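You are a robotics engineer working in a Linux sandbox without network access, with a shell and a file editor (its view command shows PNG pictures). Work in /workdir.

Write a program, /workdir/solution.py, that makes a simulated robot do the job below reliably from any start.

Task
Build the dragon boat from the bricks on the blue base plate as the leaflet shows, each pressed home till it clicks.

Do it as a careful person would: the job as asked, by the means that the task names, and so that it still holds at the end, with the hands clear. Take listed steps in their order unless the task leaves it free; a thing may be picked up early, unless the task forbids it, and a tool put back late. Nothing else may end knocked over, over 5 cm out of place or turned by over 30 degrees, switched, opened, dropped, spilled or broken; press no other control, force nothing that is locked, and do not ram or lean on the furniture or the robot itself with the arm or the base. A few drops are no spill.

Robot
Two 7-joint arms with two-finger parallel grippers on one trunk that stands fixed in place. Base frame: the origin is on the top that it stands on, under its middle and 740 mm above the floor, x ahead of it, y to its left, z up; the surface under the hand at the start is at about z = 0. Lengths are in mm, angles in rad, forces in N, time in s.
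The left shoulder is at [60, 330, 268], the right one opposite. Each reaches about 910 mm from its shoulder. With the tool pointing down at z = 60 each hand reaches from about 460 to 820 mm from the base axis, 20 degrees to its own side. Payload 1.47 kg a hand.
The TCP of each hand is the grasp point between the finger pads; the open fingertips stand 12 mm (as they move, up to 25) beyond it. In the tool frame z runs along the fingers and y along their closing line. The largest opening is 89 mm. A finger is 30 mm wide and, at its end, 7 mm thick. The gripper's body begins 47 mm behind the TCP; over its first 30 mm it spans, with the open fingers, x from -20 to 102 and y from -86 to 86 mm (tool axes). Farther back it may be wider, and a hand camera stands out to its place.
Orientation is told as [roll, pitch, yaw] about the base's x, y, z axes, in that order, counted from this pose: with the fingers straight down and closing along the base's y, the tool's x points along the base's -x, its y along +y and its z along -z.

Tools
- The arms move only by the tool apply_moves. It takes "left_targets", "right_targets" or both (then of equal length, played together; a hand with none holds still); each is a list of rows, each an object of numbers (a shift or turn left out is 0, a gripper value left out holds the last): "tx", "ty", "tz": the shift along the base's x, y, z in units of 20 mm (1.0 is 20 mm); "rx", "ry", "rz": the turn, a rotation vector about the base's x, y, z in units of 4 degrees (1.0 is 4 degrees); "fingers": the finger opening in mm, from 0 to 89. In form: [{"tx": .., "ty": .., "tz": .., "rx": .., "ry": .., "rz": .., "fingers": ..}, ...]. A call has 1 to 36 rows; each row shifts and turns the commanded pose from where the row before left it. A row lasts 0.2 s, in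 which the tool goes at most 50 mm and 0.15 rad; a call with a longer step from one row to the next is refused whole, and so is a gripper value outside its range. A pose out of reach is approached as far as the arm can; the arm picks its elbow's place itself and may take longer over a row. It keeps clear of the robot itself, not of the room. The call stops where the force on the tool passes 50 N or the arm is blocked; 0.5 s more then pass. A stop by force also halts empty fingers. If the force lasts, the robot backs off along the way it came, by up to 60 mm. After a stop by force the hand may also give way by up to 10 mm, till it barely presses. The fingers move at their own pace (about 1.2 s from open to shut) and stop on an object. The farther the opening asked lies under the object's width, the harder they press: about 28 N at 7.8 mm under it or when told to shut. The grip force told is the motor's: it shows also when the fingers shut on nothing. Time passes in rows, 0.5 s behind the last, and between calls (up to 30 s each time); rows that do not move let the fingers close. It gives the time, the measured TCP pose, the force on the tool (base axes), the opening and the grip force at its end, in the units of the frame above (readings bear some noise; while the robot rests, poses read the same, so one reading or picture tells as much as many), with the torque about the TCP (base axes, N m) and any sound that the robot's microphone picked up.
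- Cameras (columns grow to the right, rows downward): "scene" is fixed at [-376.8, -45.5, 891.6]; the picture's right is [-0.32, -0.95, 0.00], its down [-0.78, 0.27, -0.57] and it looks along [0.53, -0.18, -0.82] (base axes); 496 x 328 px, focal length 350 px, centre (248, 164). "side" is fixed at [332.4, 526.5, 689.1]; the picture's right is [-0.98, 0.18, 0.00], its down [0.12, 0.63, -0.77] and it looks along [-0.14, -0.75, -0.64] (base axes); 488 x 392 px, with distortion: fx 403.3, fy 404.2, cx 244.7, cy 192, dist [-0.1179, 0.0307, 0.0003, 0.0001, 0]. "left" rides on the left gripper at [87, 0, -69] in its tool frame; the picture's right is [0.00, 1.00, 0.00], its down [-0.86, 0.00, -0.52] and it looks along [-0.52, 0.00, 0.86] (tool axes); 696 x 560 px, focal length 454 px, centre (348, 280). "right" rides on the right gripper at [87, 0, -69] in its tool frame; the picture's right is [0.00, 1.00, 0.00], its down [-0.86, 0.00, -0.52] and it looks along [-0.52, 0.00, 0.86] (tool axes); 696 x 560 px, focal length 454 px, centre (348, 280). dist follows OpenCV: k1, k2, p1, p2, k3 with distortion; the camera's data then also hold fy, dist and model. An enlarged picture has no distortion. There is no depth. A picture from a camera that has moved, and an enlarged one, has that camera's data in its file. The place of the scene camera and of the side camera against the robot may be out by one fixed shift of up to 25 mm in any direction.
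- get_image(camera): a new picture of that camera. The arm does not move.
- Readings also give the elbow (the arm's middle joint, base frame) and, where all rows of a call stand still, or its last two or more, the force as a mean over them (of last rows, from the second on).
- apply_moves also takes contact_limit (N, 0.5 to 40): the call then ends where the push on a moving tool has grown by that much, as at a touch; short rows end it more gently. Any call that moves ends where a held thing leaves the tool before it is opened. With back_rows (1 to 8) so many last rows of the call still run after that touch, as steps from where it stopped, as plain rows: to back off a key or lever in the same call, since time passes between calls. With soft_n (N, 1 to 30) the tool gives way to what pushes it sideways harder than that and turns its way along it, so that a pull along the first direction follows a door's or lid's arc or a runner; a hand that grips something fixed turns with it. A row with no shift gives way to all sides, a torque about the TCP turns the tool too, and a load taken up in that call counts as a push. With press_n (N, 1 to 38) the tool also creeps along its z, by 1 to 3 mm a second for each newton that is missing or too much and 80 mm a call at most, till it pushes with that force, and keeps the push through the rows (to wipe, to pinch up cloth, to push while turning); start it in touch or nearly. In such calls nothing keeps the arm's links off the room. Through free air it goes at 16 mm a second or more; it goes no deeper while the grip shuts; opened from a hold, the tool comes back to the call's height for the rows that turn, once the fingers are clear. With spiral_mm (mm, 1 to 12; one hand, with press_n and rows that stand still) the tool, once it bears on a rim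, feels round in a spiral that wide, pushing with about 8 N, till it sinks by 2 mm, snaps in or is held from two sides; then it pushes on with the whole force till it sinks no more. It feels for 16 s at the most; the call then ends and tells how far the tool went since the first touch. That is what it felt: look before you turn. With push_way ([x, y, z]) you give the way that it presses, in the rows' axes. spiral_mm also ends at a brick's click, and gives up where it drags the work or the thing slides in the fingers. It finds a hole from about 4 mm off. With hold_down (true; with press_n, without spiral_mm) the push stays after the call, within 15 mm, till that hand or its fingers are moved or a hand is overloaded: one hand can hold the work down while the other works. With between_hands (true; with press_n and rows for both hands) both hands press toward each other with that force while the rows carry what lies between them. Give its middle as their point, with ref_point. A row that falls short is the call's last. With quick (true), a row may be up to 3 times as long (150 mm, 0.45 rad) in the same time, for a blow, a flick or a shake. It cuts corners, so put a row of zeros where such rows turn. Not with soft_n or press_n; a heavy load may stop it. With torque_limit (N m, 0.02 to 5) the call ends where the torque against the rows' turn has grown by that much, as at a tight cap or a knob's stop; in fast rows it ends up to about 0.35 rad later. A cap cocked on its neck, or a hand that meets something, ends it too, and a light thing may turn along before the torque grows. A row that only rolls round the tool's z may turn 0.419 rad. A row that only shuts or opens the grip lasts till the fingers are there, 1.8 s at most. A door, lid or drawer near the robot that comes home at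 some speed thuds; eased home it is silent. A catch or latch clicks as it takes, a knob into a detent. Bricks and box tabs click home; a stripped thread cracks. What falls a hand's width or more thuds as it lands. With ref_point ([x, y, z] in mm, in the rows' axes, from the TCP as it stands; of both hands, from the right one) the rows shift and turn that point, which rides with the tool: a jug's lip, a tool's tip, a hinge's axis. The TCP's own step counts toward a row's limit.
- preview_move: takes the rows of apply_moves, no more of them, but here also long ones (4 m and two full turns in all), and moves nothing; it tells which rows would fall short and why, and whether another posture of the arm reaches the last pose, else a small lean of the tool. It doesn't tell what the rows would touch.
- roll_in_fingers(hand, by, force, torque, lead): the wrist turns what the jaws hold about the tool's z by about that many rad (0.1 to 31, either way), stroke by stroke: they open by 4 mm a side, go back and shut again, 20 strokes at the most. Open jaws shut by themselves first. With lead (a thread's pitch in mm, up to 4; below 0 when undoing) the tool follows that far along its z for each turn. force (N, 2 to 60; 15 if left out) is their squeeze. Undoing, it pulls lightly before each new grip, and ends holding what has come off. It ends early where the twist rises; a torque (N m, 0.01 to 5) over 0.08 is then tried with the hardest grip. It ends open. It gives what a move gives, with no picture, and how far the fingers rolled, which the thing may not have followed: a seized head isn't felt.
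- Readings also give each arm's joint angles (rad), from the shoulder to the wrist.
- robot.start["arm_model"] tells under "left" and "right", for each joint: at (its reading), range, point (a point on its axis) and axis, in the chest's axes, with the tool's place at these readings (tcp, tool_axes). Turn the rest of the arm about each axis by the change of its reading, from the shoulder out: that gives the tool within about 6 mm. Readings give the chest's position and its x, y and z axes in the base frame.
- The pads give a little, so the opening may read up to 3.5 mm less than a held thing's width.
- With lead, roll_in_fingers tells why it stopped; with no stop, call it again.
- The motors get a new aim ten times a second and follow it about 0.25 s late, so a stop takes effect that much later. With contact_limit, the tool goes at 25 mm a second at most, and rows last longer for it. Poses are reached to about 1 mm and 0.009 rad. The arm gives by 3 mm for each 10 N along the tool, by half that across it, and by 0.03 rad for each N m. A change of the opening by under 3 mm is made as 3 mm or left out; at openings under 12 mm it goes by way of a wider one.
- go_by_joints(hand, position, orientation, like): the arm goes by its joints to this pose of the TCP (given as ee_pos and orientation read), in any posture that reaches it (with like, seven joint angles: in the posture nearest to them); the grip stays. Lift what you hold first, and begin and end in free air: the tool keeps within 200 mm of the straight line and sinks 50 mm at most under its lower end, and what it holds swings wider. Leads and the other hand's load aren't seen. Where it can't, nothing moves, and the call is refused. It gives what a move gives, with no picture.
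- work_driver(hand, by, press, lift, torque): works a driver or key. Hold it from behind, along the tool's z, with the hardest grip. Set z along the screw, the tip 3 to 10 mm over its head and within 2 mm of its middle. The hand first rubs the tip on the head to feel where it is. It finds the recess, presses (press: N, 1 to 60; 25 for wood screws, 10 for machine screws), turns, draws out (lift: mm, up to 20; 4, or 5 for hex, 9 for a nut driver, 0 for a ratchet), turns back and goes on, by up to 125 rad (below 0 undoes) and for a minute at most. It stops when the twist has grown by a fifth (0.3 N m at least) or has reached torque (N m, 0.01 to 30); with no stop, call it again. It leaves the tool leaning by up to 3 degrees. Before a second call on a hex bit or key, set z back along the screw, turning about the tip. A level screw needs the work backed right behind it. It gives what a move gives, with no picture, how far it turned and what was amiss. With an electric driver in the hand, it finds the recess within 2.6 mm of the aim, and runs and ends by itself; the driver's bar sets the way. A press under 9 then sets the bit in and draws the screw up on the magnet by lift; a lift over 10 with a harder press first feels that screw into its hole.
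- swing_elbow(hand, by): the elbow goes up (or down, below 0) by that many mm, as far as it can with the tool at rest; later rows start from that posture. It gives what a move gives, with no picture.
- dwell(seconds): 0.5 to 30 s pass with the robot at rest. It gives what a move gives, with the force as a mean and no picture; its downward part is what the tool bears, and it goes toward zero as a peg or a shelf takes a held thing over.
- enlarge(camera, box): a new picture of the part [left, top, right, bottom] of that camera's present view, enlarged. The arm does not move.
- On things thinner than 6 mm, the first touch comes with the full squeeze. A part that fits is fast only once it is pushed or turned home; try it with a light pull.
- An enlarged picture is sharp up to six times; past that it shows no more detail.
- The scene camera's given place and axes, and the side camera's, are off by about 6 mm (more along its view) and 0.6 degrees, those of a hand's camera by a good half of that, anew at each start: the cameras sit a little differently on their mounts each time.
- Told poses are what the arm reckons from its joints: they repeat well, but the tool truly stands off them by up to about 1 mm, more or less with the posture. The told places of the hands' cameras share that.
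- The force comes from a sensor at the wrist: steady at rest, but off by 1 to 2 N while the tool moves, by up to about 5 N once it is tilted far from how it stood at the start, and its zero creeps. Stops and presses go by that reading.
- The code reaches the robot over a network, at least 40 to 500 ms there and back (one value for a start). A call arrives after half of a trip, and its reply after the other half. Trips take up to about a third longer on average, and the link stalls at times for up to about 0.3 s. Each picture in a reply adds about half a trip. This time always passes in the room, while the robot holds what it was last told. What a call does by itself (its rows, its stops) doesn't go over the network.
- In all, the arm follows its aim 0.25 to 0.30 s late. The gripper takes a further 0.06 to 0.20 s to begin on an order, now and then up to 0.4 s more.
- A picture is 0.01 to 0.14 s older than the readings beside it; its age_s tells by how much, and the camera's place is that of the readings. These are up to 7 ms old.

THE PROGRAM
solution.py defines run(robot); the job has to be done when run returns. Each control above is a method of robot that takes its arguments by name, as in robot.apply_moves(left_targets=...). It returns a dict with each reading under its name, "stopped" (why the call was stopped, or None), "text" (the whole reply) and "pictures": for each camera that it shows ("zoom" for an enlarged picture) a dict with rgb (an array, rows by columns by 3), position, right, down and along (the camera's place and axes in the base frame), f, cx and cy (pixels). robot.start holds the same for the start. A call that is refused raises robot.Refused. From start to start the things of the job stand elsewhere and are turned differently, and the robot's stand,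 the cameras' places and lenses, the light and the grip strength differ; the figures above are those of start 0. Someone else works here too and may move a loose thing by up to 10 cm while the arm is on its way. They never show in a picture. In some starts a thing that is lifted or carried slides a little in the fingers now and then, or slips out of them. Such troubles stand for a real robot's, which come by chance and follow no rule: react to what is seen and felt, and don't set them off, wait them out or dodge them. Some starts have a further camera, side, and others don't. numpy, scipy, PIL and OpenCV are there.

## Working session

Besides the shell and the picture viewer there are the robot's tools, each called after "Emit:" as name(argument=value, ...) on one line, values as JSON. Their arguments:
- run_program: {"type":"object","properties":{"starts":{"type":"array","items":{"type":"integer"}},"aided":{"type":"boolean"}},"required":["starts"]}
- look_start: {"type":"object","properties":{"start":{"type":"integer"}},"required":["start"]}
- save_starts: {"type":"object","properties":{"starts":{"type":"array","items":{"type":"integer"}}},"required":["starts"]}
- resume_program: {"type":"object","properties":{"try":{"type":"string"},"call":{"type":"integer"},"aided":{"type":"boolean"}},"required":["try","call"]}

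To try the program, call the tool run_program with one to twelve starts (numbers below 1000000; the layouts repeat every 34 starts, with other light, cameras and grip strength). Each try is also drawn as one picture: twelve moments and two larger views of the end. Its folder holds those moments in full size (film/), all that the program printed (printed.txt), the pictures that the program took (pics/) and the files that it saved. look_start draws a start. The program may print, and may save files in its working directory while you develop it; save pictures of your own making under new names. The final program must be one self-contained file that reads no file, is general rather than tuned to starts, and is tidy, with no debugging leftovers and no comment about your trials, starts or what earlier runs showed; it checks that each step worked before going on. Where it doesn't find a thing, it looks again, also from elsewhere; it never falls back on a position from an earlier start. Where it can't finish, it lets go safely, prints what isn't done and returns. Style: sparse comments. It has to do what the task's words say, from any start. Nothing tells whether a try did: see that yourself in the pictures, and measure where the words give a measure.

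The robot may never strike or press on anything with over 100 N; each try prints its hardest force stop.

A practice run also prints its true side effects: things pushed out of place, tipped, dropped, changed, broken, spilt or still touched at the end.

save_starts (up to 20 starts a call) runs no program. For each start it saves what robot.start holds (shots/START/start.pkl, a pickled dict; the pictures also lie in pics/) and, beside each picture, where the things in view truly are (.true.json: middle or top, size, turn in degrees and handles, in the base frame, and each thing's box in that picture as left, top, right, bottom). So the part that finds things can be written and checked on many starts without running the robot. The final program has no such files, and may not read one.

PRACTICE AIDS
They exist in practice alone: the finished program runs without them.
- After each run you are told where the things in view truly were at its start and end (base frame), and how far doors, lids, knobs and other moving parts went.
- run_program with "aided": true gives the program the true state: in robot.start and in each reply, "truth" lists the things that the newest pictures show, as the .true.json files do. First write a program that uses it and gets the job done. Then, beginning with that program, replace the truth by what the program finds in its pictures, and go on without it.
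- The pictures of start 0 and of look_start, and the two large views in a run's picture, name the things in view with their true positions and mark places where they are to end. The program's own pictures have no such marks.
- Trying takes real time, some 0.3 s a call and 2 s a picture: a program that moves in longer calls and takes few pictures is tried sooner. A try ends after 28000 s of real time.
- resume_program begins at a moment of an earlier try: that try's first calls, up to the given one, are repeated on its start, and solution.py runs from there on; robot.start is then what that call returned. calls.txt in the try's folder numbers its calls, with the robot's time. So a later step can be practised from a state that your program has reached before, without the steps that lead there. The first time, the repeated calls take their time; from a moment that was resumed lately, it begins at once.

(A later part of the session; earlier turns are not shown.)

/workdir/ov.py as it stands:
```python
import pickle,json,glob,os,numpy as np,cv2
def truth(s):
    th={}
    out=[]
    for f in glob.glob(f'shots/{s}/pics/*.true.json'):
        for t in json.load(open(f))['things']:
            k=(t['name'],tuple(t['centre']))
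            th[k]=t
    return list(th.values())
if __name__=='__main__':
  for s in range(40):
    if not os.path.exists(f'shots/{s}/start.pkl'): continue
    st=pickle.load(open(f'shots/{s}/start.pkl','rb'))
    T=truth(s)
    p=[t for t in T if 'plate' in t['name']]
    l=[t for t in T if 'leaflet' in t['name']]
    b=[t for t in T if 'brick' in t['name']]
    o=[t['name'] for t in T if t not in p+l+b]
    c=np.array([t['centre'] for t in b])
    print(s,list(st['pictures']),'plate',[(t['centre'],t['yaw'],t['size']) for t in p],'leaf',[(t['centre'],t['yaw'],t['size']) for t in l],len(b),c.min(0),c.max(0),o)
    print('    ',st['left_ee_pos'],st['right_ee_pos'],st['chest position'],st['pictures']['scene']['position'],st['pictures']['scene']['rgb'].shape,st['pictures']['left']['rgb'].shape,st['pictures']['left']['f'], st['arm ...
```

View /workdir/pics/leaf0.png

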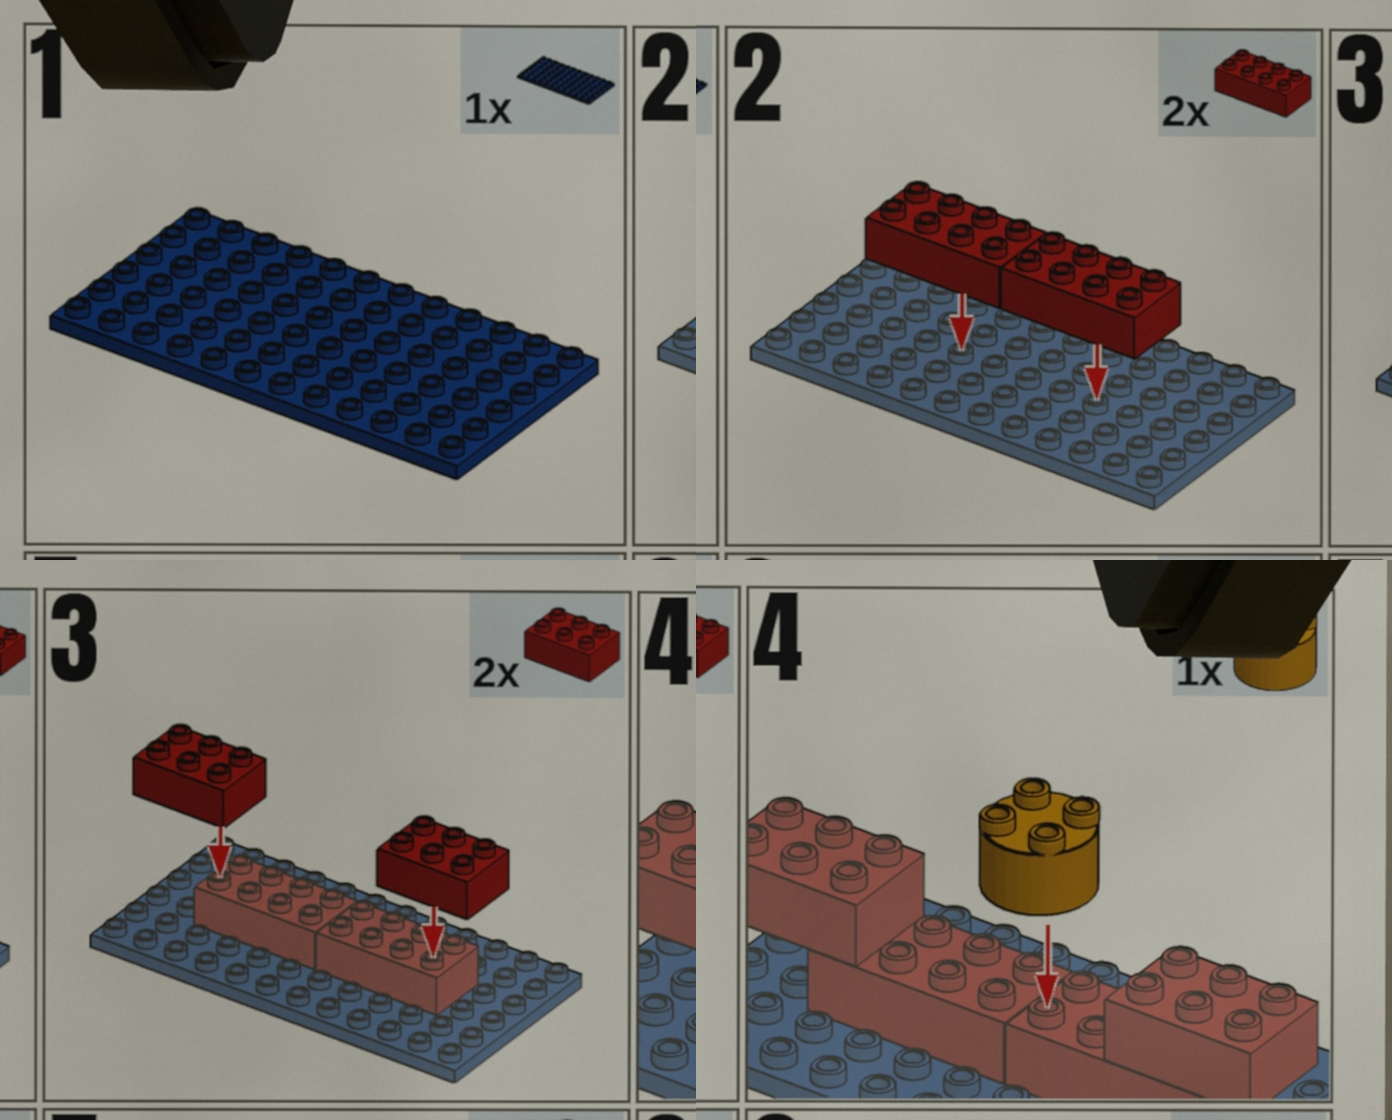

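View /workdir/pics/leaf1.png

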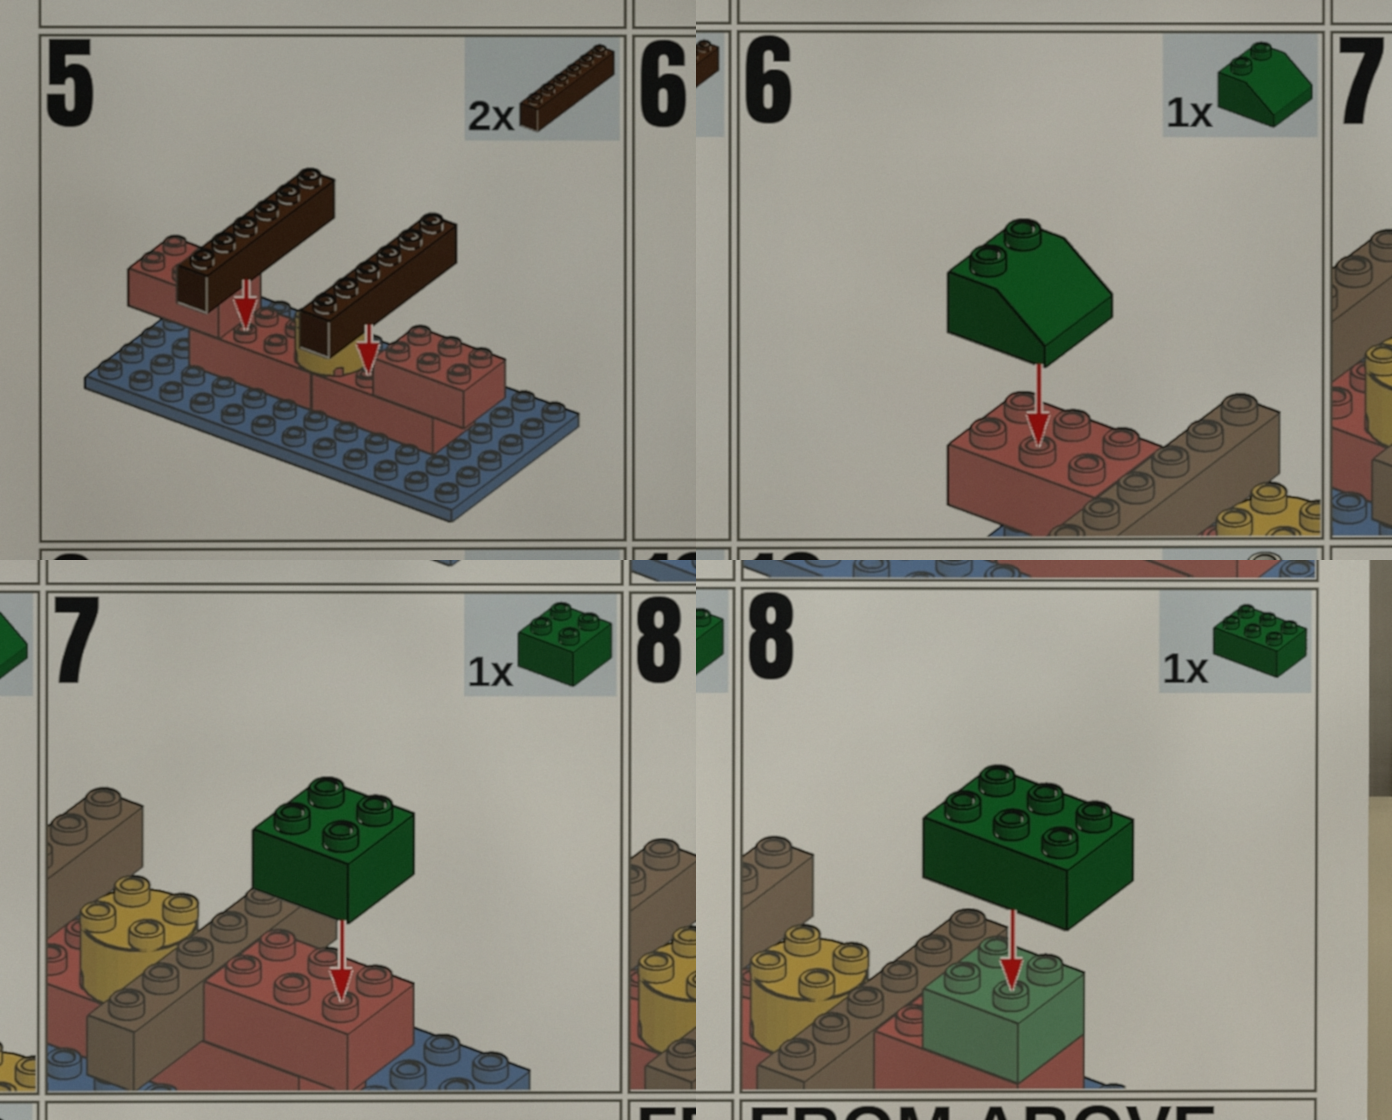

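View /workdir/pics/leaf2.png

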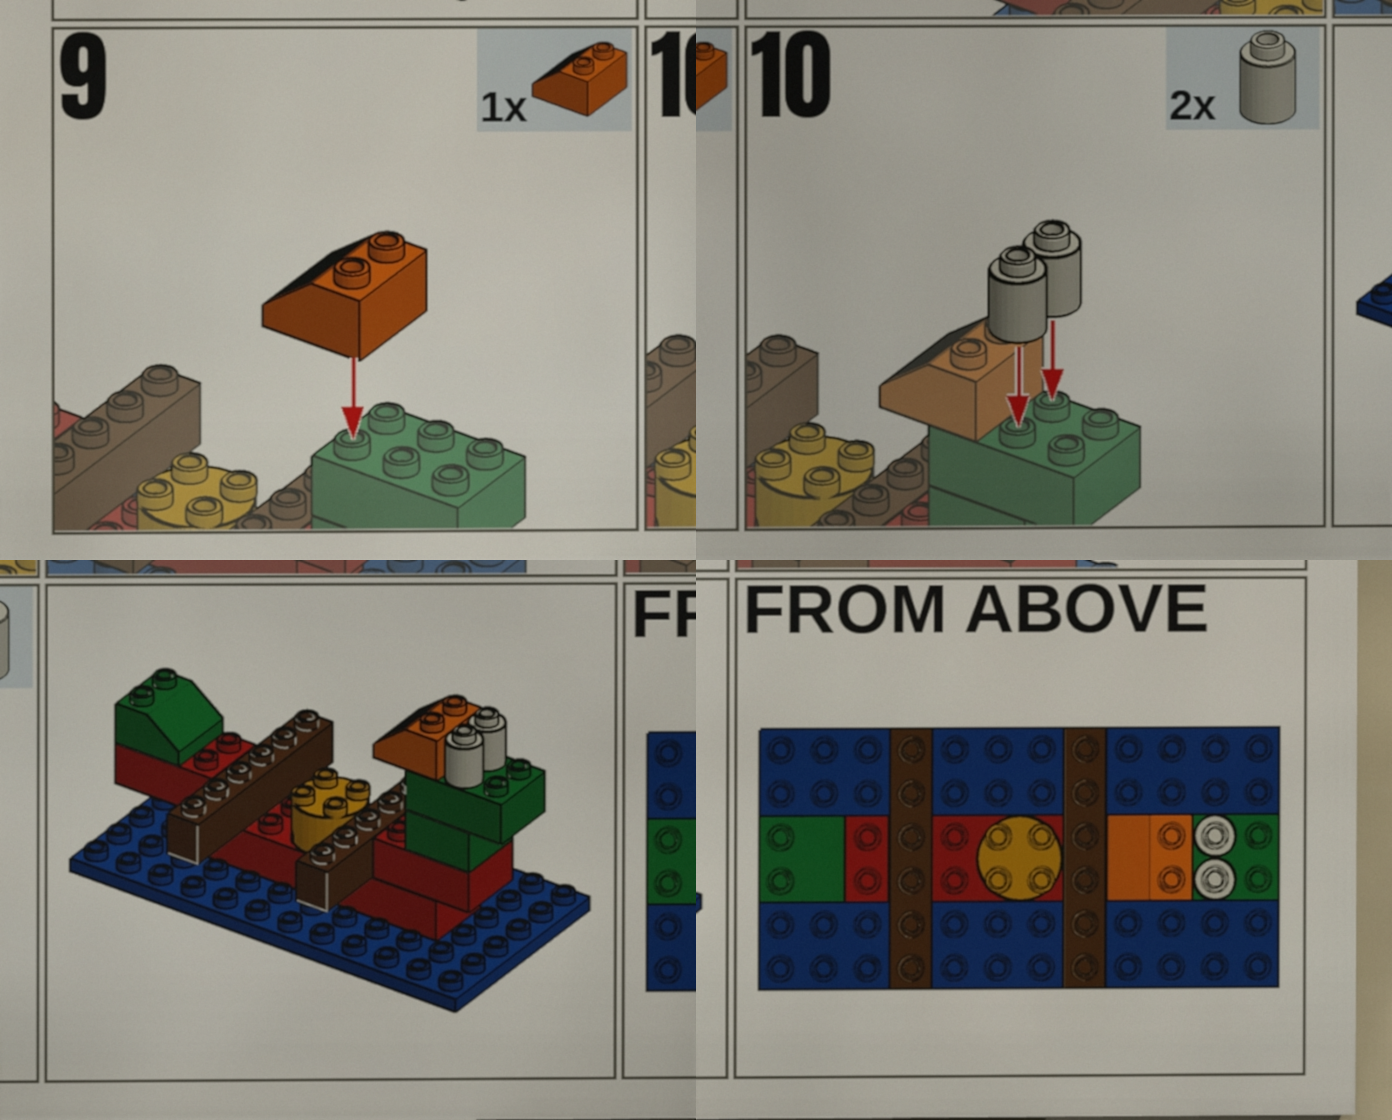

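```bash
cd /workdir; python3 - <<'E'
from ov import *
for s in range(34):
    if not os.path.exists(f'shots/{s}/start.pkl'): continue
    T=truth(s)
    L=np.array([60,330]);R=np.array([60,-330])
    p=[t for t in T if 'plate' in t['name']][0]; l=[t for t in T if 'leaf' in t['name']][0]
    c=np.array(p['centre'][:2])
    a=np.radians(l['yaw']);u=np.array([np.cos(a),np.sin(a)]);n=np.array([u[1],-u[0]])
    def dl(c):
        d=c-l['centre'][:2]; return int(np.hypot(max(abs(d@u)-210,0),max(abs(d@n)-96,0)))
    out=f"{s}: plate dL {np.linalg.norm(c-L):.0f} dR {np.linalg.norm(c-R):.0f} d0 {np.linalg.norm(c):.0f} leaf {dl(c)} |"
    B=[t for t in T if 'brick' in t['name']]
    for t in B:
        c=np.array(t['centre'][:2]);dL,dR,d0=np.linalg.norm(c-L),np.linalg.norm(c-R),np.linalg.norm(c)
        if d0<130 or min(dL,dR)<170 or min(dL,dR)>640 or dl(c)<60: out+=f" [{t['name'][:14]} {c.astype(int)} L{dL:.0f} R{dR:.0f} m{d0:.0f} lf{dl(c)}]"
    dm=min(np.linalg.norm(np.array(a['centre'])-b['centre']) for a in B for b in B if a is not b)
    print(out,'mind',int(dm))
E
cat > solution.py <<'E'
import numpy as np, cv2
def run(robot):
    s=robot.start
    l=[t for t in s['truth'] if t['name']=='leaflet'][0]
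    a=np.radians(l['yaw']);u=np.array([np.cos(a),np.sin(a),0]);n=np.array([u[1],-u[0],0])
    c=np.array(l['centre'])
    hand='left' if c[1]>0 else 'right'
    o='right' if hand=='left' else 'left'
    robot.go_by_joints(hand=o,position=[300,400 if o=='left' else -400,350],orientation=[0,0,0])
    P=c+n*222;P[2]=335
    robot.go_by_joints(hand=hand,position=P.tolist(),orientation=[0,-0.5,a+np.pi/2])
    z=robot.enlarge(camera=hand,box=[80,0,620,400])['pictures']['zoom']
    cv2.imwrite('leaf.png',z['rgb'][::-1,::-1,::-1])
E
```

```text
0: plate dL 534 dR 193 d0 268 leaf 276 | [brown one-by-s [-78  83] L283 R435 m114 lf324] [white round br [38 74] L257 R405 m83 lf219] mind 79
1: plate dL 367 dR 455 d0 308 leaf 173 | [brown one-by-s [162 202] L164 R542 m259 lf311] mind 65
2: plate dL 636 dR 280 d0 410 leaf 198 | [green two-by-t [ 486 -202] L682 R445 m526 lf47] [white round br [  33 -102] L433 R230 m107 lf331] [white round br [ 159 -286] L624 R108 m327 lf352] mind 91
3: plate dL 648 dR 192 d0 382 leaf 214 | [yellow round b [  74 -455] L785 R126 m461 lf391] mind 63
4: plate dL 397 dR 454 d0 330 leaf 121 | [yellow round b [69 50] L280 R380 m85 lf381] [brown one-by-s [210 278] L159 R626 m348 lf252] [green two-by-t [ 401 -116] L561 R403 m417 lf40] [orange two-by- [  44 -167] L497 R164 m173 lf395] [white round br [215 356] L157 R703 m416 lf268] mind 47
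5: plate dL 402 dR 402 d0 289 leaf 157 | [yellow round b [ 57 -92] L422 R238 m108 lf386] [brown one-by-s [ 224 -313] L664 R165 m385 lf319] [green two-by-t [393 -68] L519 R424 m399 lf51] mind 54
6: plate dL 380 dR 421 d0 288 leaf 153 | [red two-by-thr [175 408] L139 R747 m444 lf340] [green two-by-t [ 226 -302] L653 R168 m377 lf230] [orange two-by- [ 177 -422] L761 R149 m458 lf330] mind 58
7: plate dL 573 dR 162 d0 296 leaf 297 | [red two-by-fou [101 213] L124 R545 m236 lf173] mind 69
8: plate dL 459 dR 427 d0 356 leaf 135 | [red two-by-fou [114 236] L108 R569 m262 lf385] [yellow round b [ 208 -283] L631 R155 m351 lf282] mind 62
9: plate dL 335 dR 517 d0 340 leaf 133 | [red two-by-fou [ 22 473] L148 R804 m474 lf462] [red two-by-thr [98 61] L272 R393 m115 lf359] [red two-by-thr [185 292] L131 R634 m346 lf253] [brown one-by-s [ 177 -242] L584 R146 m300 lf318] [brown one-by-s [399 179] L371 R612 m437 lf47] [green two-by-t [106 -53] L386 R281 m119 lf363] mind 74
10: plate dL 232 dR 583 d0 341 leaf 157 | [red two-by-fou [173 378] L123 R717 m416 lf238] [brown one-by-s [ 86 -88] L419 R243 m123 lf378] [orange two-by- [130 230] L122 R564 m264 lf289] [white round br [ 59 438] L108 R768 m442 lf349] mind 98
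11: plate dL 408 dR 454 d0 338 leaf 151 | [red two-by-fou [166 456] L165 R793 m485 lf322] mind 64
12: plate dL 428 dR 634 d0 484 leaf 133 | [green two-by-t [21 84] L249 R416 m87 lf399] mind 77
13: plate dL 308 dR 531 d0 336 leaf 178 | [brown one-by-s [ 182 -256] L599 R143 m314 lf280] [green two-by-t [ 154 -378] L714 R106 m408 lf355] [white round br [188 343] L129 R685 m391 lf322] mind 88
14: plate dL 320 dR 456 d0 271 leaf 190 | [red two-by-thr [29 94] L238 R425 m98 lf420] [red two-by-thr [ 98 200] L135 R531 m223 lf349] [yellow round b [ 463 -213] L676 R420 m510 lf58] [brown one-by-s [ 156 -198] L537 R163 m252 lf300] [orange two-by- [401 285] L344 R703 m492 lf49] mind 60
15: plate dL 325 dR 365 d0 162 leaf 253 | [red two-by-fou [ -4 202] L143 R536 m202 lf421] [red two-by-fou [156 270] L113 R608 m312 lf294] [yellow round b [ 121 -205] L538 R139 m238 lf309] [green two-by-t [ 172 -269] L609 R128 m319 lf262] [green two-by-t [  19 -198] L530 R138 m199 lf410] mind 63
16: plate dL 787 dR 275 d0 523 leaf 393 | [green two-by-t [ 189 -239] L583 R158 m305 lf350] [white round br [101 -50] L382 R283 m113 lf269] mind 66
17: plate dL 712 dR 372 d0 511 leaf 143 | [red two-by-fou [  15 -208] L540 R130 m209 lf412] [white round br [ 91 -39] L370 R293 m99 lf246] mind 83
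18: plate dL 523 dR 374 d0 370 leaf 107 | [orange two-by- [ 184 -215] L559 R169 m283 lf309] mind 73
19: plate dL 429 dR 604 d0 464 leaf 111 | [red two-by-fou [718 511] L682 R1068 m881 lf301] [red two-by-fou [731 375] L673 R973 m822 lf171] [green two-by-t [168 294] L114 R633 m339 lf417] mind 53
20: plate dL 551 dR 276 d0 334 leaf 206 | [red two-by-fou [ -29 -116] L455 R232 m120 lf418] [brown one-by-s [103 169] L167 R501 m198 lf277] [white round br [ 212 -300] L648 R155 m367 lf349] mind 111
21: plate dL 452 dR 339 d0 283 leaf 137 | [red two-by-fou [  93 -211] L542 R123 m231 lf368] [red two-by-fou [111 198] L142 R530 m227 lf181] [brown one-by-s [-97 -55] L416 R317 m112 lf417] [green two-by-t [ 180 -357] L697 R123 m400 lf407] mind 80
22: plate dL 410 dR 653 d0 488 leaf 134 | [yellow round b [106  20] L313 R353 m108 lf291] mind 61
23: plate dL 489 dR 374 d0 342 leaf 150 | [red two-by-fou [218 390] L169 R737 m447 lf352] [red two-by-thr [ 99 -14] L346 R318 m100 lf385] [green two-by-t [ 181 -286] L628 R129 m338 lf304] mind 75
24: plate dL 375 dR 425 d0 287 leaf 181 | [red two-by-thr [ 116 -192] L525 R149 m224 lf366] [orange two-by- [409 130] L402 R577 m429 lf51] mind 61
26: plate dL 414 dR 467 d0 353 leaf 136 | [red two-by-fou [182 374] L130 R714 m416 lf357] [yellow round b [ 51 -81] L411 R249 m96 lf436] [white round br [438 173] L409 R629 m471 lf49] mind 73
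27: plate dL 300 dR 534 d0 334 leaf 168 | [red two-by-thr [418   5] L484 R490 m418 lf52] [brown one-by-s [170 215] L159 R556 m274 lf296] [green two-by-t [ 219 -292] L642 R163 m365 lf370] [white round br [182 294] L127 R636 m346 lf283] mind 72
28: plate dL 612 dR 358 d0 431 leaf 134 | [brown one-by-s [ 91 -76] L407 R256 m119 lf262] mind 64
29: plate dL 343 dR 408 d0 241 leaf 210 | [yellow round b [ 213 -256] L606 R170 m333 lf278] [brown one-by-s [ 196 -387] L730 R147 m434 lf363] [white round br [106  58] L276 R391 m121 lf339] mind 51
30: plate dL 390 dR 633 d0 463 leaf 134 | [red two-by-fou [818 373] L759 R1034 m899 lf126] [green two-by-t [105 -13] L346 R320 m106 lf321] [green two-by-t [-39 -96] L437 R254 m104 lf473] mind 75
31: plate dL 578 dR 302 d0 373 leaf 164 | [red two-by-thr [ 464 -182] L652 R430 m498 lf59] [brown one-by-s [  38 -171] L501 R161 m175 lf368] [white round br [ 127 -221] L555 R128 m255 lf336] mind 82
32: plate dL 250 dR 666 d0 422 leaf 304 | [brown one-by-s [83 74] L257 R405 m111 lf317] mind 54
33: plate dL 376 dR 406 d0 271 leaf 155 | [red two-by-fou [173 287] L121 R627 m335 lf219] mind 71
```

Emit:
run_program(starts=[1,3,7,12,16,22,30,45], aided=true)

```text
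start 1: the program ran to its end; ended at 4 s after 3 calls; force stops 0; side effects: none; picture: runs/007_start1/film.png
truly, at the start (base frame, mm): blue base plate middle [303.0, 55.0, 5.0], turned -90.0 degrees; red two-by-four brick middle [282.0, 280.0, 12.0], turned 103.0 degrees; red two-by-four brick middle [335.0, 424.0, 12.0], turned 73.0 degrees; red two-by-three brick middle [297.0, -148.0, 12.0], turned 86.0 degrees; red two-by-three brick middle [336.0, 529.0, 12.0], turned -140.0 degrees; yellow round brick middle [329.0, 190.0, 12.0], turned 140.0 degrees; brown one-by-six brick middle [206.0, 106.0, 12.0], turned -118.0 degrees; brown one-by-six brick middle [162.0, 202.0, 12.0], turned 1.0 degrees; green two-by-two sloped brick middle [110.0, -127.0, 12.0], turned 155.0 degrees; green two-by-two brick middle [483.0, -159.0, 12.0], turned -93.0 degrees; green two-by-three brick middle [190.0, -19.0, 12.0], turned 118.0 degrees; orange two-by-two sloped brick middle [208.0, -190.0, 12.0], turned 33.0 degrees; white round brick middle [277.0, 500.0, 12.0], turned -123.0 degrees; white round brick middle [355.0, 341.0, 12.0], turned 36.0 degrees; leaflet middle [571.0, 144.0, 133.0], turned -89.0 degrees
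truly, at the end (base frame, mm): blue base plate middle [303.0, 55.0, 5.0], turned -90.0 degrees; red two-by-four brick middle [282.0, 280.0, 12.0], turned 103.0 degrees; red two-by-four brick middle [335.0, 424.0, 12.0], turned 73.0 degrees; red two-by-three brick middle [297.0, -148.0, 12.0], turned 86.0 degrees; red two-by-three brick middle [336.0, 529.0, 12.0], turned -140.0 degrees; yellow round brick middle [329.0, 190.0, 12.0], turned 140.0 degrees; brown one-by-six brick middle [206.0, 106.0, 12.0], turned -118.0 degrees; brown one-by-six brick middle [162.0, 202.0, 12.0], turned 1.0 degrees; green two-by-two sloped brick middle [110.0, -127.0, 12.0], turned 155.0 degrees; green two-by-two brick middle [483.0, -159.0, 12.0], turned -93.0 degrees; green two-by-three brick middle [190.0, -19.0, 12.0], turned 118.0 degrees; orange two-by-two sloped brick middle [208.0, -190.0, 12.0], turned 33.0 degrees; white round brick middle [277.0, 500.0, 12.0], turned -123.0 degrees; white round brick middle [355.0, 341.0, 12.0], turned 36.0 degrees; leaflet middle [571.0, 144.0, 133.0], turned -89.0 degrees

start 3: the program ran to its end; ended at 6 s after 3 calls; force stops 0; side effects: none; picture: runs/007_start3/film.png
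truly, at the start (base frame, mm): blue base plate middle [248.0, -290.0, 5.0], turned 179.0 degrees; red two-by-four brick middle [340.0, -124.0, 12.0], turned 153.0 degrees; red two-by-four brick middle [345.0, -61.0, 12.0], turned -5.0 degrees; red two-by-three brick middle [249.0, -430.0, 12.0], turned -28.0 degrees; red two-by-three brick middle [382.0, 195.0, 12.0], turned -137.0 degrees; yellow round brick middle [74.0, -455.0, 12.0], turned -110.0 degrees; brown one-by-six brick middle [156.0, -658.0, 12.0], turned -125.0 degrees; brown one-by-six brick middle [212.0, 181.0, 12.0], turned -13.0 degrees; green two-by-two sloped brick middle [516.0, -604.0, 12.0], turned -58.0 degrees; green two-by-two brick middle [340.0, -506.0, 12.0], turned 105.0 degrees; green two-by-three brick middle [262.0, -650.0, 12.0], turned -91.0 degrees; orange two-by-two sloped brick middle [393.0, -234.0, 12.0], turned 87.0 degrees; white round brick middle [179.0, -108.0, 12.0], turned 71.0 degrees; white round brick middle [255.0, -38.0, 12.0], turned -61.0 degrees; leaflet middle [558.0, -260.0, 133.0], turned -89.0 degrees
truly, at the end (base frame, mm): blue base plate middle [248.0, -290.0, 5.0], turned 179.0 degrees; red two-by-four brick middle [340.0, -124.0, 12.0], turned 153.0 degrees; red two-by-four brick middle [345.0, -61.0, 12.0], turned -5.0 degrees; red two-by-three brick middle [249.0, -430.0, 12.0], turned -28.0 degrees; red two-by-three brick middle [382.0, 195.0, 12.0], turned -137.0 degrees; yellow round brick middle [74.0, -455.0, 12.0], turned -110.0 degrees; brown one-by-six brick middle [156.0, -658.0, 12.0], turned -125.0 degrees; green two-by-two sloped brick middle [516.0, -604.0, 12.0], turned -58.0 degrees; green two-by-two brick middle [340.0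, -506.0, 12.0], turned 105.0 degrees; green two-by-three brick middle [262.0, -650.0, 12.0], turned -91.0 degrees; orange two-by-two sloped brick middle [393.0, -234.0, 12.0], turned 87.0 degrees; white round brick middle [179.0, -108.0, 12.0], turned 71.0 degrees; white round brick middle [255.0, -38.0, 12.0], turned -61.0 degrees; leaflet middle [558.0, -260.0, 133.0], turned -89.0 degrees

start 7: the program ran to its end; ended at 4 s after 3 calls; force stops 0; side effects: none; picture: runs/007_start7/film.png
truly, at the start (base frame, mm): blue base plate middle [187.0, -229.0, 5.0], turned -38.0 degrees; red two-by-four brick middle [-137.0, -30.0, 12.0], turned -160.0 degrees; red two-by-four brick middle [101.0, 213.0, 12.0], turned -151.0 degrees; red two-by-three brick middle [348.0, -100.0, 12.0], turned -117.0 degrees; red two-by-three brick middle [129.0, 123.0, 12.0], turned -86.0 degrees; yellow round brick middle [409.0, -582.0, 12.0], turned -160.0 degrees; brown one-by-six brick middle [608.0, -263.0, 12.0], turned -54.0 degrees; brown one-by-six brick middle [144.0, 5.0, 12.0], turned -89.0 degrees; green two-by-two sloped brick middle [449.0, -334.0, 12.0], turned -167.0 degrees; green two-by-two brick middle [332.0, -191.0, 12.0], turned -114.0 degrees; green two-by-three brick middle [216.0, -426.0, 12.0], turned -120.0 degrees; orange two-by-two sloped brick middle [414.0, -123.0, 12.0], turned -89.0 degrees; white round brick middle [237.0, -29.0, 12.0], turned -144.0 degrees; white round brick middle [24.0, -144.0, 12.0], turned -174.0 degrees; leaflet middle [467.0, 49.0, 133.0], turned -42.0 degrees
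truly, at the end (base frame, mm): blue base plate middle [187.0, -229.0, 5.0], turned -38.0 degrees; red two-by-four brick middle [-137.0, -30.0, 12.0], turned -160.0 degrees; red two-by-four brick middle [101.0, 213.0, 12.0], turned -151.0 degrees; red two-by-three brick middle [348.0, -100.0, 12.0], turned -117.0 degrees; red two-by-three brick middle [129.0, 123.0, 12.0], turned -86.0 degrees; yellow round brick middle [409.0, -582.0, 12.0], turned -160.0 degrees; brown one-by-six brick middle [608.0, -263.0, 12.0], turned -54.0 degrees; brown one-by-six brick middle [144.0, 5.0, 12.0], turned -89.0 degrees; green two-by-two sloped brick middle [449.0, -334.0, 12.0], turned -167.0 degrees; green two-by-two brick middle [332.0, -191.0, 12.0], turned -114.0 degrees; green two-by-three brick middle [216.0, -426.0, 12.0], turned -120.0 degrees; orange two-by-two sloped brick middle [414.0, -123.0, 12.0], turned -89.0 degrees; white round brick middle [237.0, -29.0, 12.0], turned -144.0 degrees; white round brick middle [24.0, -144.0, 12.0], turned -174.0 degrees; leaflet middle [467.0, 49.0, 133.0], turned -42.0 degrees

start 12: the program ran to its end; ended at 4 s after 3 calls; force stops 0; side effects: none; picture: runs/007_start12/film.png
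truly, at the start (base frame, mm): blue base plate middle [455.0, 166.0, 5.0], turned 58.0 degrees; red two-by-four brick middle [523.0, 515.0, 12.0], turned -11.0 degrees; red two-by-four brick middle [620.0, 332.0, 12.0], turned 162.0 degrees; red two-by-three brick middle [207.0, -116.0, 12.0], turned 54.0 degrees; red two-by-three brick middle [326.0, 222.0, 12.0], turned 103.0 degrees; yellow round brick middle [326.0, 61.0, 12.0], turned -118.0 degrees; brown one-by-six brick middle [167.0, -3.0, 12.0], turned 110.0 degrees; brown one-by-six brick middle [509.0, 325.0, 12.0], turned 114.0 degrees; green two-by-two sloped brick middle [130.0, -119.0, 12.0], turned 42.0 degrees; green two-by-two brick middle [21.0, 84.0, 12.0], turned -60.0 degrees; green two-by-three brick middle [256.0, 166.0, 12.0], turned 21.0 degrees; orange two-by-two sloped brick middle [149.0, 115.0, 12.0], turned -168.0 degrees; white round brick middle [491.0, 439.0, 12.0], turned -51.0 degrees; white round brick middle [582.0, 424.0, 12.0], turned 137.0 degrees; leaflet middle [590.0, -24.0, 133.0], turned -135.0 degrees
truly, at the end (base frame, mm): blue base plate middle [455.0, 166.0, 5.0], turned 58.0 degrees; red two-by-four brick middle [523.0, 515.0, 12.0], turned -11.0 degrees; red two-by-four brick middle [620.0, 332.0, 12.0], turned 162.0 degrees; red two-by-three brick middle [207.0, -116.0, 12.0], turned 54.0 degrees; red two-by-three brick middle [326.0, 222.0, 12.0], turned 103.0 degrees; yellow round brick middle [326.0, 61.0, 12.0], turned -118.0 degrees; brown one-by-six brick middle [167.0, -3.0, 12.0], turned 110.0 degrees; brown one-by-six brick middle [509.0, 325.0, 12.0], turned 114.0 degrees; green two-by-two sloped brick middle [130.0, -119.0, 12.0], turned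 42.0 degrees; green two-by-two brick middle [21.0, 84.0, 12.0], turned -60.0 degrees; green two-by-three brick middle [256.0, 166.0, 12.0], turned 21.0 degrees; orange two-by-two sloped brick middle [149.0, 115.0, 12.0], turned -168.0 degrees; white round brick middle [491.0, 439.0, 12.0], turned -51.0 degrees; white round brick middle [582.0, 424.0, 12.0], turned 137.0 degrees; leaflet middle [590.0, -24.0, 133.0], turned -135.0 degrees

start 16: the program ran to its end; ended at 5 s after 3 calls; force stops 0; side effects: none; picture: runs/007_start16/film.png
truly, at the start (base frame, mm): blue base plate middle [322.0, -412.0, 5.0], turned 117.0 degrees; red two-by-four brick middle [302.0, -147.0, 12.0], turned -101.0 degrees; red two-by-four brick middle [192.0, 134.0, 12.0], turned 96.0 degrees; red two-by-three brick middle [415.0, -93.0, 12.0], turned 83.0 degrees; red two-by-three brick middle [167.0, -113.0, 12.0], turned 130.0 degrees; yellow round brick middle [577.0, -227.0, 12.0], turned -158.0 degrees; brown one-by-six brick middle [442.0, -249.0, 12.0], turned -8.0 degrees; brown one-by-six brick middle [79.0, 155.0, 12.0], turned -141.0 degrees; green two-by-two sloped brick middle [527.0, -364.0, 12.0], turned 77.0 degrees; green two-by-two brick middle [578.0, -322.0, 12.0], turned -17.0 degrees; green two-by-three brick middle [189.0, -239.0, 12.0], turned -20.0 degrees; orange two-by-two sloped brick middle [351.0, -39.0, 12.0], turned -8.0 degrees; white round brick middle [284.0, -26.0, 12.0], turned 166.0 degrees; white round brick middle [101.0, -50.0, 12.0], turned 64.0 degrees; leaflet middle [533.0, 53.0, 133.0], turned -41.0 degrees
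truly, at the end (base frame, mm): blue base plate middle [322.0, -412.0, 5.0], turned 117.0 degrees; red two-by-four brick middle [302.0, -147.0, 12.0], turned -101.0 degrees; red two-by-four brick middle [192.0, 134.0, 12.0], turned 96.0 degrees; red two-by-three brick middle [415.0, -93.0, 12.0], turned 83.0 degrees; red two-by-three brick middle [167.0, -113.0, 12.0], turned 130.0 degrees; yellow round brick middle [577.0, -227.0, 12.0], turned -158.0 degrees; brown one-by-six brick middle [442.0, -249.0, 12.0], turned -8.0 degrees; brown one-by-six brick middle [79.0, 155.0, 12.0], turned -141.0 degrees; green two-by-two sloped brick middle [527.0, -364.0, 12.0], turned 77.0 degrees; green two-by-two brick middle [578.0, -322.0, 12.0], turned -17.0 degrees; green two-by-three brick middle [189.0, -239.0, 12.0], turned -20.0 degrees; orange two-by-two sloped brick middle [351.0, -39.0, 12.0], turned -8.0 degrees; white round brick middle [284.0, -26.0, 12.0], turned 166.0 degrees; white round brick middle [101.0, -50.0, 12.0], turned 64.0 degrees; leaflet middle [533.0, 53.0, 133.0], turned -41.0 degrees

start 22: the program ran to its end; ended at 5 s after 3 calls; force stops 0; side effects: none; picture: runs/007_start22/film.png
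truly, at the start (base frame, mm): blue base plate middle [447.0, 196.0, 5.0], turned -51.0 degrees; red two-by-four brick middle [597.0, 328.0, 12.0], turned -14.0 degrees; red two-by-four brick middle [240.0, 300.0, 12.0], turned 89.0 degrees; red two-by-three brick middle [315.0, 128.0, 12.0], turned 176.0 degrees; red two-by-three brick middle [572.0, 537.0, 12.0], turned 26.0 degrees; yellow round brick middle [106.0, 20.0, 12.0], turned -125.0 degrees; brown one-by-six brick middle [33.0, 130.0, 12.0], turned -67.0 degrees; brown one-by-six brick middle [461.0, 570.0, 12.0], turned 140.0 degrees; green two-by-two sloped brick middle [211.0, 171.0, 12.0], turned -108.0 degrees; green two-by-two brick middle [304.0, -25.0, 12.0], turned -1.0 degrees; green two-by-three brick middle [152.0, -31.0, 12.0], turned -171.0 degrees; orange two-by-two sloped brick middle [282.0, 68.0, 12.0], turned -90.0 degrees; white round brick middle [576.0, 469.0, 12.0], turned 110.0 degrees; white round brick middle [653.0, 354.0, 12.0], turned 97.0 degrees; leaflet middle [601.0, 23.0, 133.0], turned -134.0 degrees
truly, at the end (base frame, mm): blue base plate middle [447.0, 196.0, 5.0], turned -51.0 degrees; red two-by-four brick middle [597.0, 328.0, 12.0], turned -14.0 degrees; red two-by-four brick middle [240.0, 300.0, 12.0], turned 89.0 degrees; red two-by-three brick middle [315.0, 128.0, 12.0], turned 176.0 degrees; red two-by-three brick middle [572.0, 537.0, 12.0], turned 26.0 degrees; yellow round brick middle [106.0, 20.0, 12.0], turned -125.0 degrees; brown one-by-six brick middle [33.0, 130.0, 12.0], turned -67.0 degrees; brown one-by-six brick middle [461.0, 570.0, 12.0], turned 140.0 degrees; green two-by-two brick middle [304.0, -25.0, 12.0], turned -1.0 degrees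; green two-by-three brick middle [152.0, -31.0, 12.0], turned -171.0 degrees; orange two-by-two sloped brick middle [282.0, 68.0, 12.0], turned -90.0 degrees; white round brick middle [576.0, 469.0, 12.0], turned 110.0 degrees; white round brick middle [653.0, 354.0, 12.0], turned 97.0 degrees; leaflet middle [601.0, 23.0, 133.0], turned -134.0 degrees

start 30: the program ran to its end; ended at 4 s after 3 calls; force stops 0; side effects: none; picture: runs/007_start30/film.png
truly, at the start (base frame, mm): blue base plate middle [423.0, 188.0, 5.0], turned 127.0 degrees; red two-by-four brick middle [818.0, 373.0, 12.0], turned -160.0 degrees; red two-by-four brick middle [517.0, 403.0, 12.0], turned -40.0 degrees; red two-by-three brick middle [328.0, 30.0, 12.0], turned -102.0 degrees; red two-by-three brick middle [321.0, 349.0, 12.0], turned -16.0 degrees; yellow round brick middle [236.0, -42.0, 12.0], turned -110.0 degrees; brown one-by-six brick middle [35.0, 153.0, 12.0], turned 61.0 degrees; brown one-by-six brick middle [283.0, 90.0, 12.0], turned 17.0 degrees; green two-by-two sloped brick middle [105.0, -13.0, 12.0], turned 144.0 degrees; green two-by-two brick middle [154.0, -72.0, 12.0], turned -162.0 degrees; green two-by-three brick middle [-39.0, -96.0, 12.0], turned -95.0 degrees; orange two-by-two sloped brick middle [192.0, 180.0, 12.0], turned 95.0 degrees; white round brick middle [593.0, 392.0, 12.0], turned -101.0 degrees; white round brick middle [548.0, 230.0, 12.0], turned 0.0 degrees; leaflet middle [638.0, 82.0, 133.0], turned -132.0 degrees
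truly, at the end (base frame, mm): blue base plate middle [423.0, 188.0, 5.0], turned 127.0 degrees; red two-by-four brick middle [818.0, 373.0, 12.0], turned -160.0 degrees; red two-by-four brick middle [517.0, 403.0, 12.0], turned -40.0 degrees; red two-by-three brick middle [328.0, 30.0, 12.0], turned -102.0 degrees; red two-by-three brick middle [321.0, 349.0, 12.0], turned -16.0 degrees; yellow round brick middle [236.0, -42.0, 12.0], turned -110.0 degrees; brown one-by-six brick middle [35.0, 153.0, 12.0], turned 61.0 degrees; brown one-by-six brick middle [283.0, 90.0, 12.0], turned 17.0 degrees; green two-by-two sloped brick middle [105.0, -13.0, 12.0], turned 144.0 degrees; green two-by-two brick middle [154.0, -72.0, 12.0], turned -162.0 degrees; green two-by-three brick middle [-39.0, -96.0, 12.0], turned -95.0 degrees; orange two-by-two sloped brick middle [192.0, 180.0, 12.0], turned 95.0 degrees; white round brick middle [593.0, 392.0, 12.0], turned -101.0 degrees; white round brick middle [548.0, 230.0, 12.0], turned 0.0 degrees; leaflet middle [638.0, 82.0, 133.0], turned -132.0 degrees

start 45: the program ran to its end; ended at 5 s after 3 calls; force stops 0; side effects: none; picture: runs/007_start45/film.png
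truly, at the start (base frame, mm): blue base plate middle [337.0, 30.0, 5.0], turned -54.0 degrees; red two-by-four brick middle [166.0, 456.0, 12.0], turned -112.0 degrees; red two-by-four brick middle [326.0, 428.0, 12.0], turned -74.0 degrees; red two-by-three brick middle [213.0, 193.0, 12.0], turned 65.0 degrees; red two-by-three brick middle [428.0, 363.0, 12.0], turned -86.0 degrees; yellow round brick middle [277.0, 198.0, 12.0], turned -45.0 degrees; brown one-by-six brick middle [342.0, 256.0, 12.0], turned -2.0 degrees; brown one-by-six brick middle [350.0, 545.0, 12.0], turned 10.0 degrees; green two-by-two sloped brick middle [436.0, -154.0, 12.0], turned 7.0 degrees; green two-by-two brick middle [207.0, 122.0, 12.0], turned 96.0 degrees; green two-by-three brick middle [292.0, -223.0, 12.0], turned 5.0 degrees; orange two-by-two sloped brick middle [383.0, 190.0, 12.0], turned -119.0 degrees; white round brick middle [238.0, 327.0, 12.0], turned -60.0 degrees; white round brick middle [165.0, 536.0, 12.0], turned -39.0 degrees; leaflet middle [584.0, 250.0, 133.0], turned -90.0 degrees
truly, at the end (base frame, mm): blue base plate middle [337.0, 30.0, 5.0], turned -54.0 degrees; red two-by-four brick middle [166.0, 456.0, 12.0], turned -112.0 degrees; red two-by-four brick middle [326.0, 428.0, 12.0], turned -74.0 degrees; red two-by-three brick middle [213.0, 193.0, 12.0], turned 65.0 degrees; red two-by-three brick middle [428.0, 363.0, 12.0], turned -86.0 degrees; yellow round brick middle [277.0, 198.0, 12.0], turned -45.0 degrees; brown one-by-six brick middle [342.0, 256.0, 12.0], turned -2.0 degrees; brown one-by-six brick middle [350.0, 545.0, 12.0], turned 10.0 degrees; green two-by-two sloped brick middle [436.0, -154.0, 12.0], turned 7.0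 degrees; green two-by-two brick middle [207.0, 122.0, 12.0], turned 96.0 degrees; green two-by-three brick middle [292.0, -223.0, 12.0], turned 5.0 degrees; orange two-by-two sloped brick middle [383.0, 190.0, 12.0], turned -119.0 degrees; white round brick middle [238.0, 327.0, 12.0], turned -60.0 degrees; white round brick middle [165.0, 536.0, 12.0], turned -39.0 degrees; leaflet middle [584.0, 250.0, 133.0], turned -90.0 degrees
```

```bash
cd /workdir; python3 - <<'E'
import cv2,numpy as np,glob
ims=[cv2.imread(f)[60:540,70:630] for f in sorted(glob.glob('runs/007_*/leaf.png'))]
cv2.imwrite('pics/a.png',np.vstack([np.hstack(ims[:4]),np.hstack(ims[4:])]))
E
```

```text
(no output)
```

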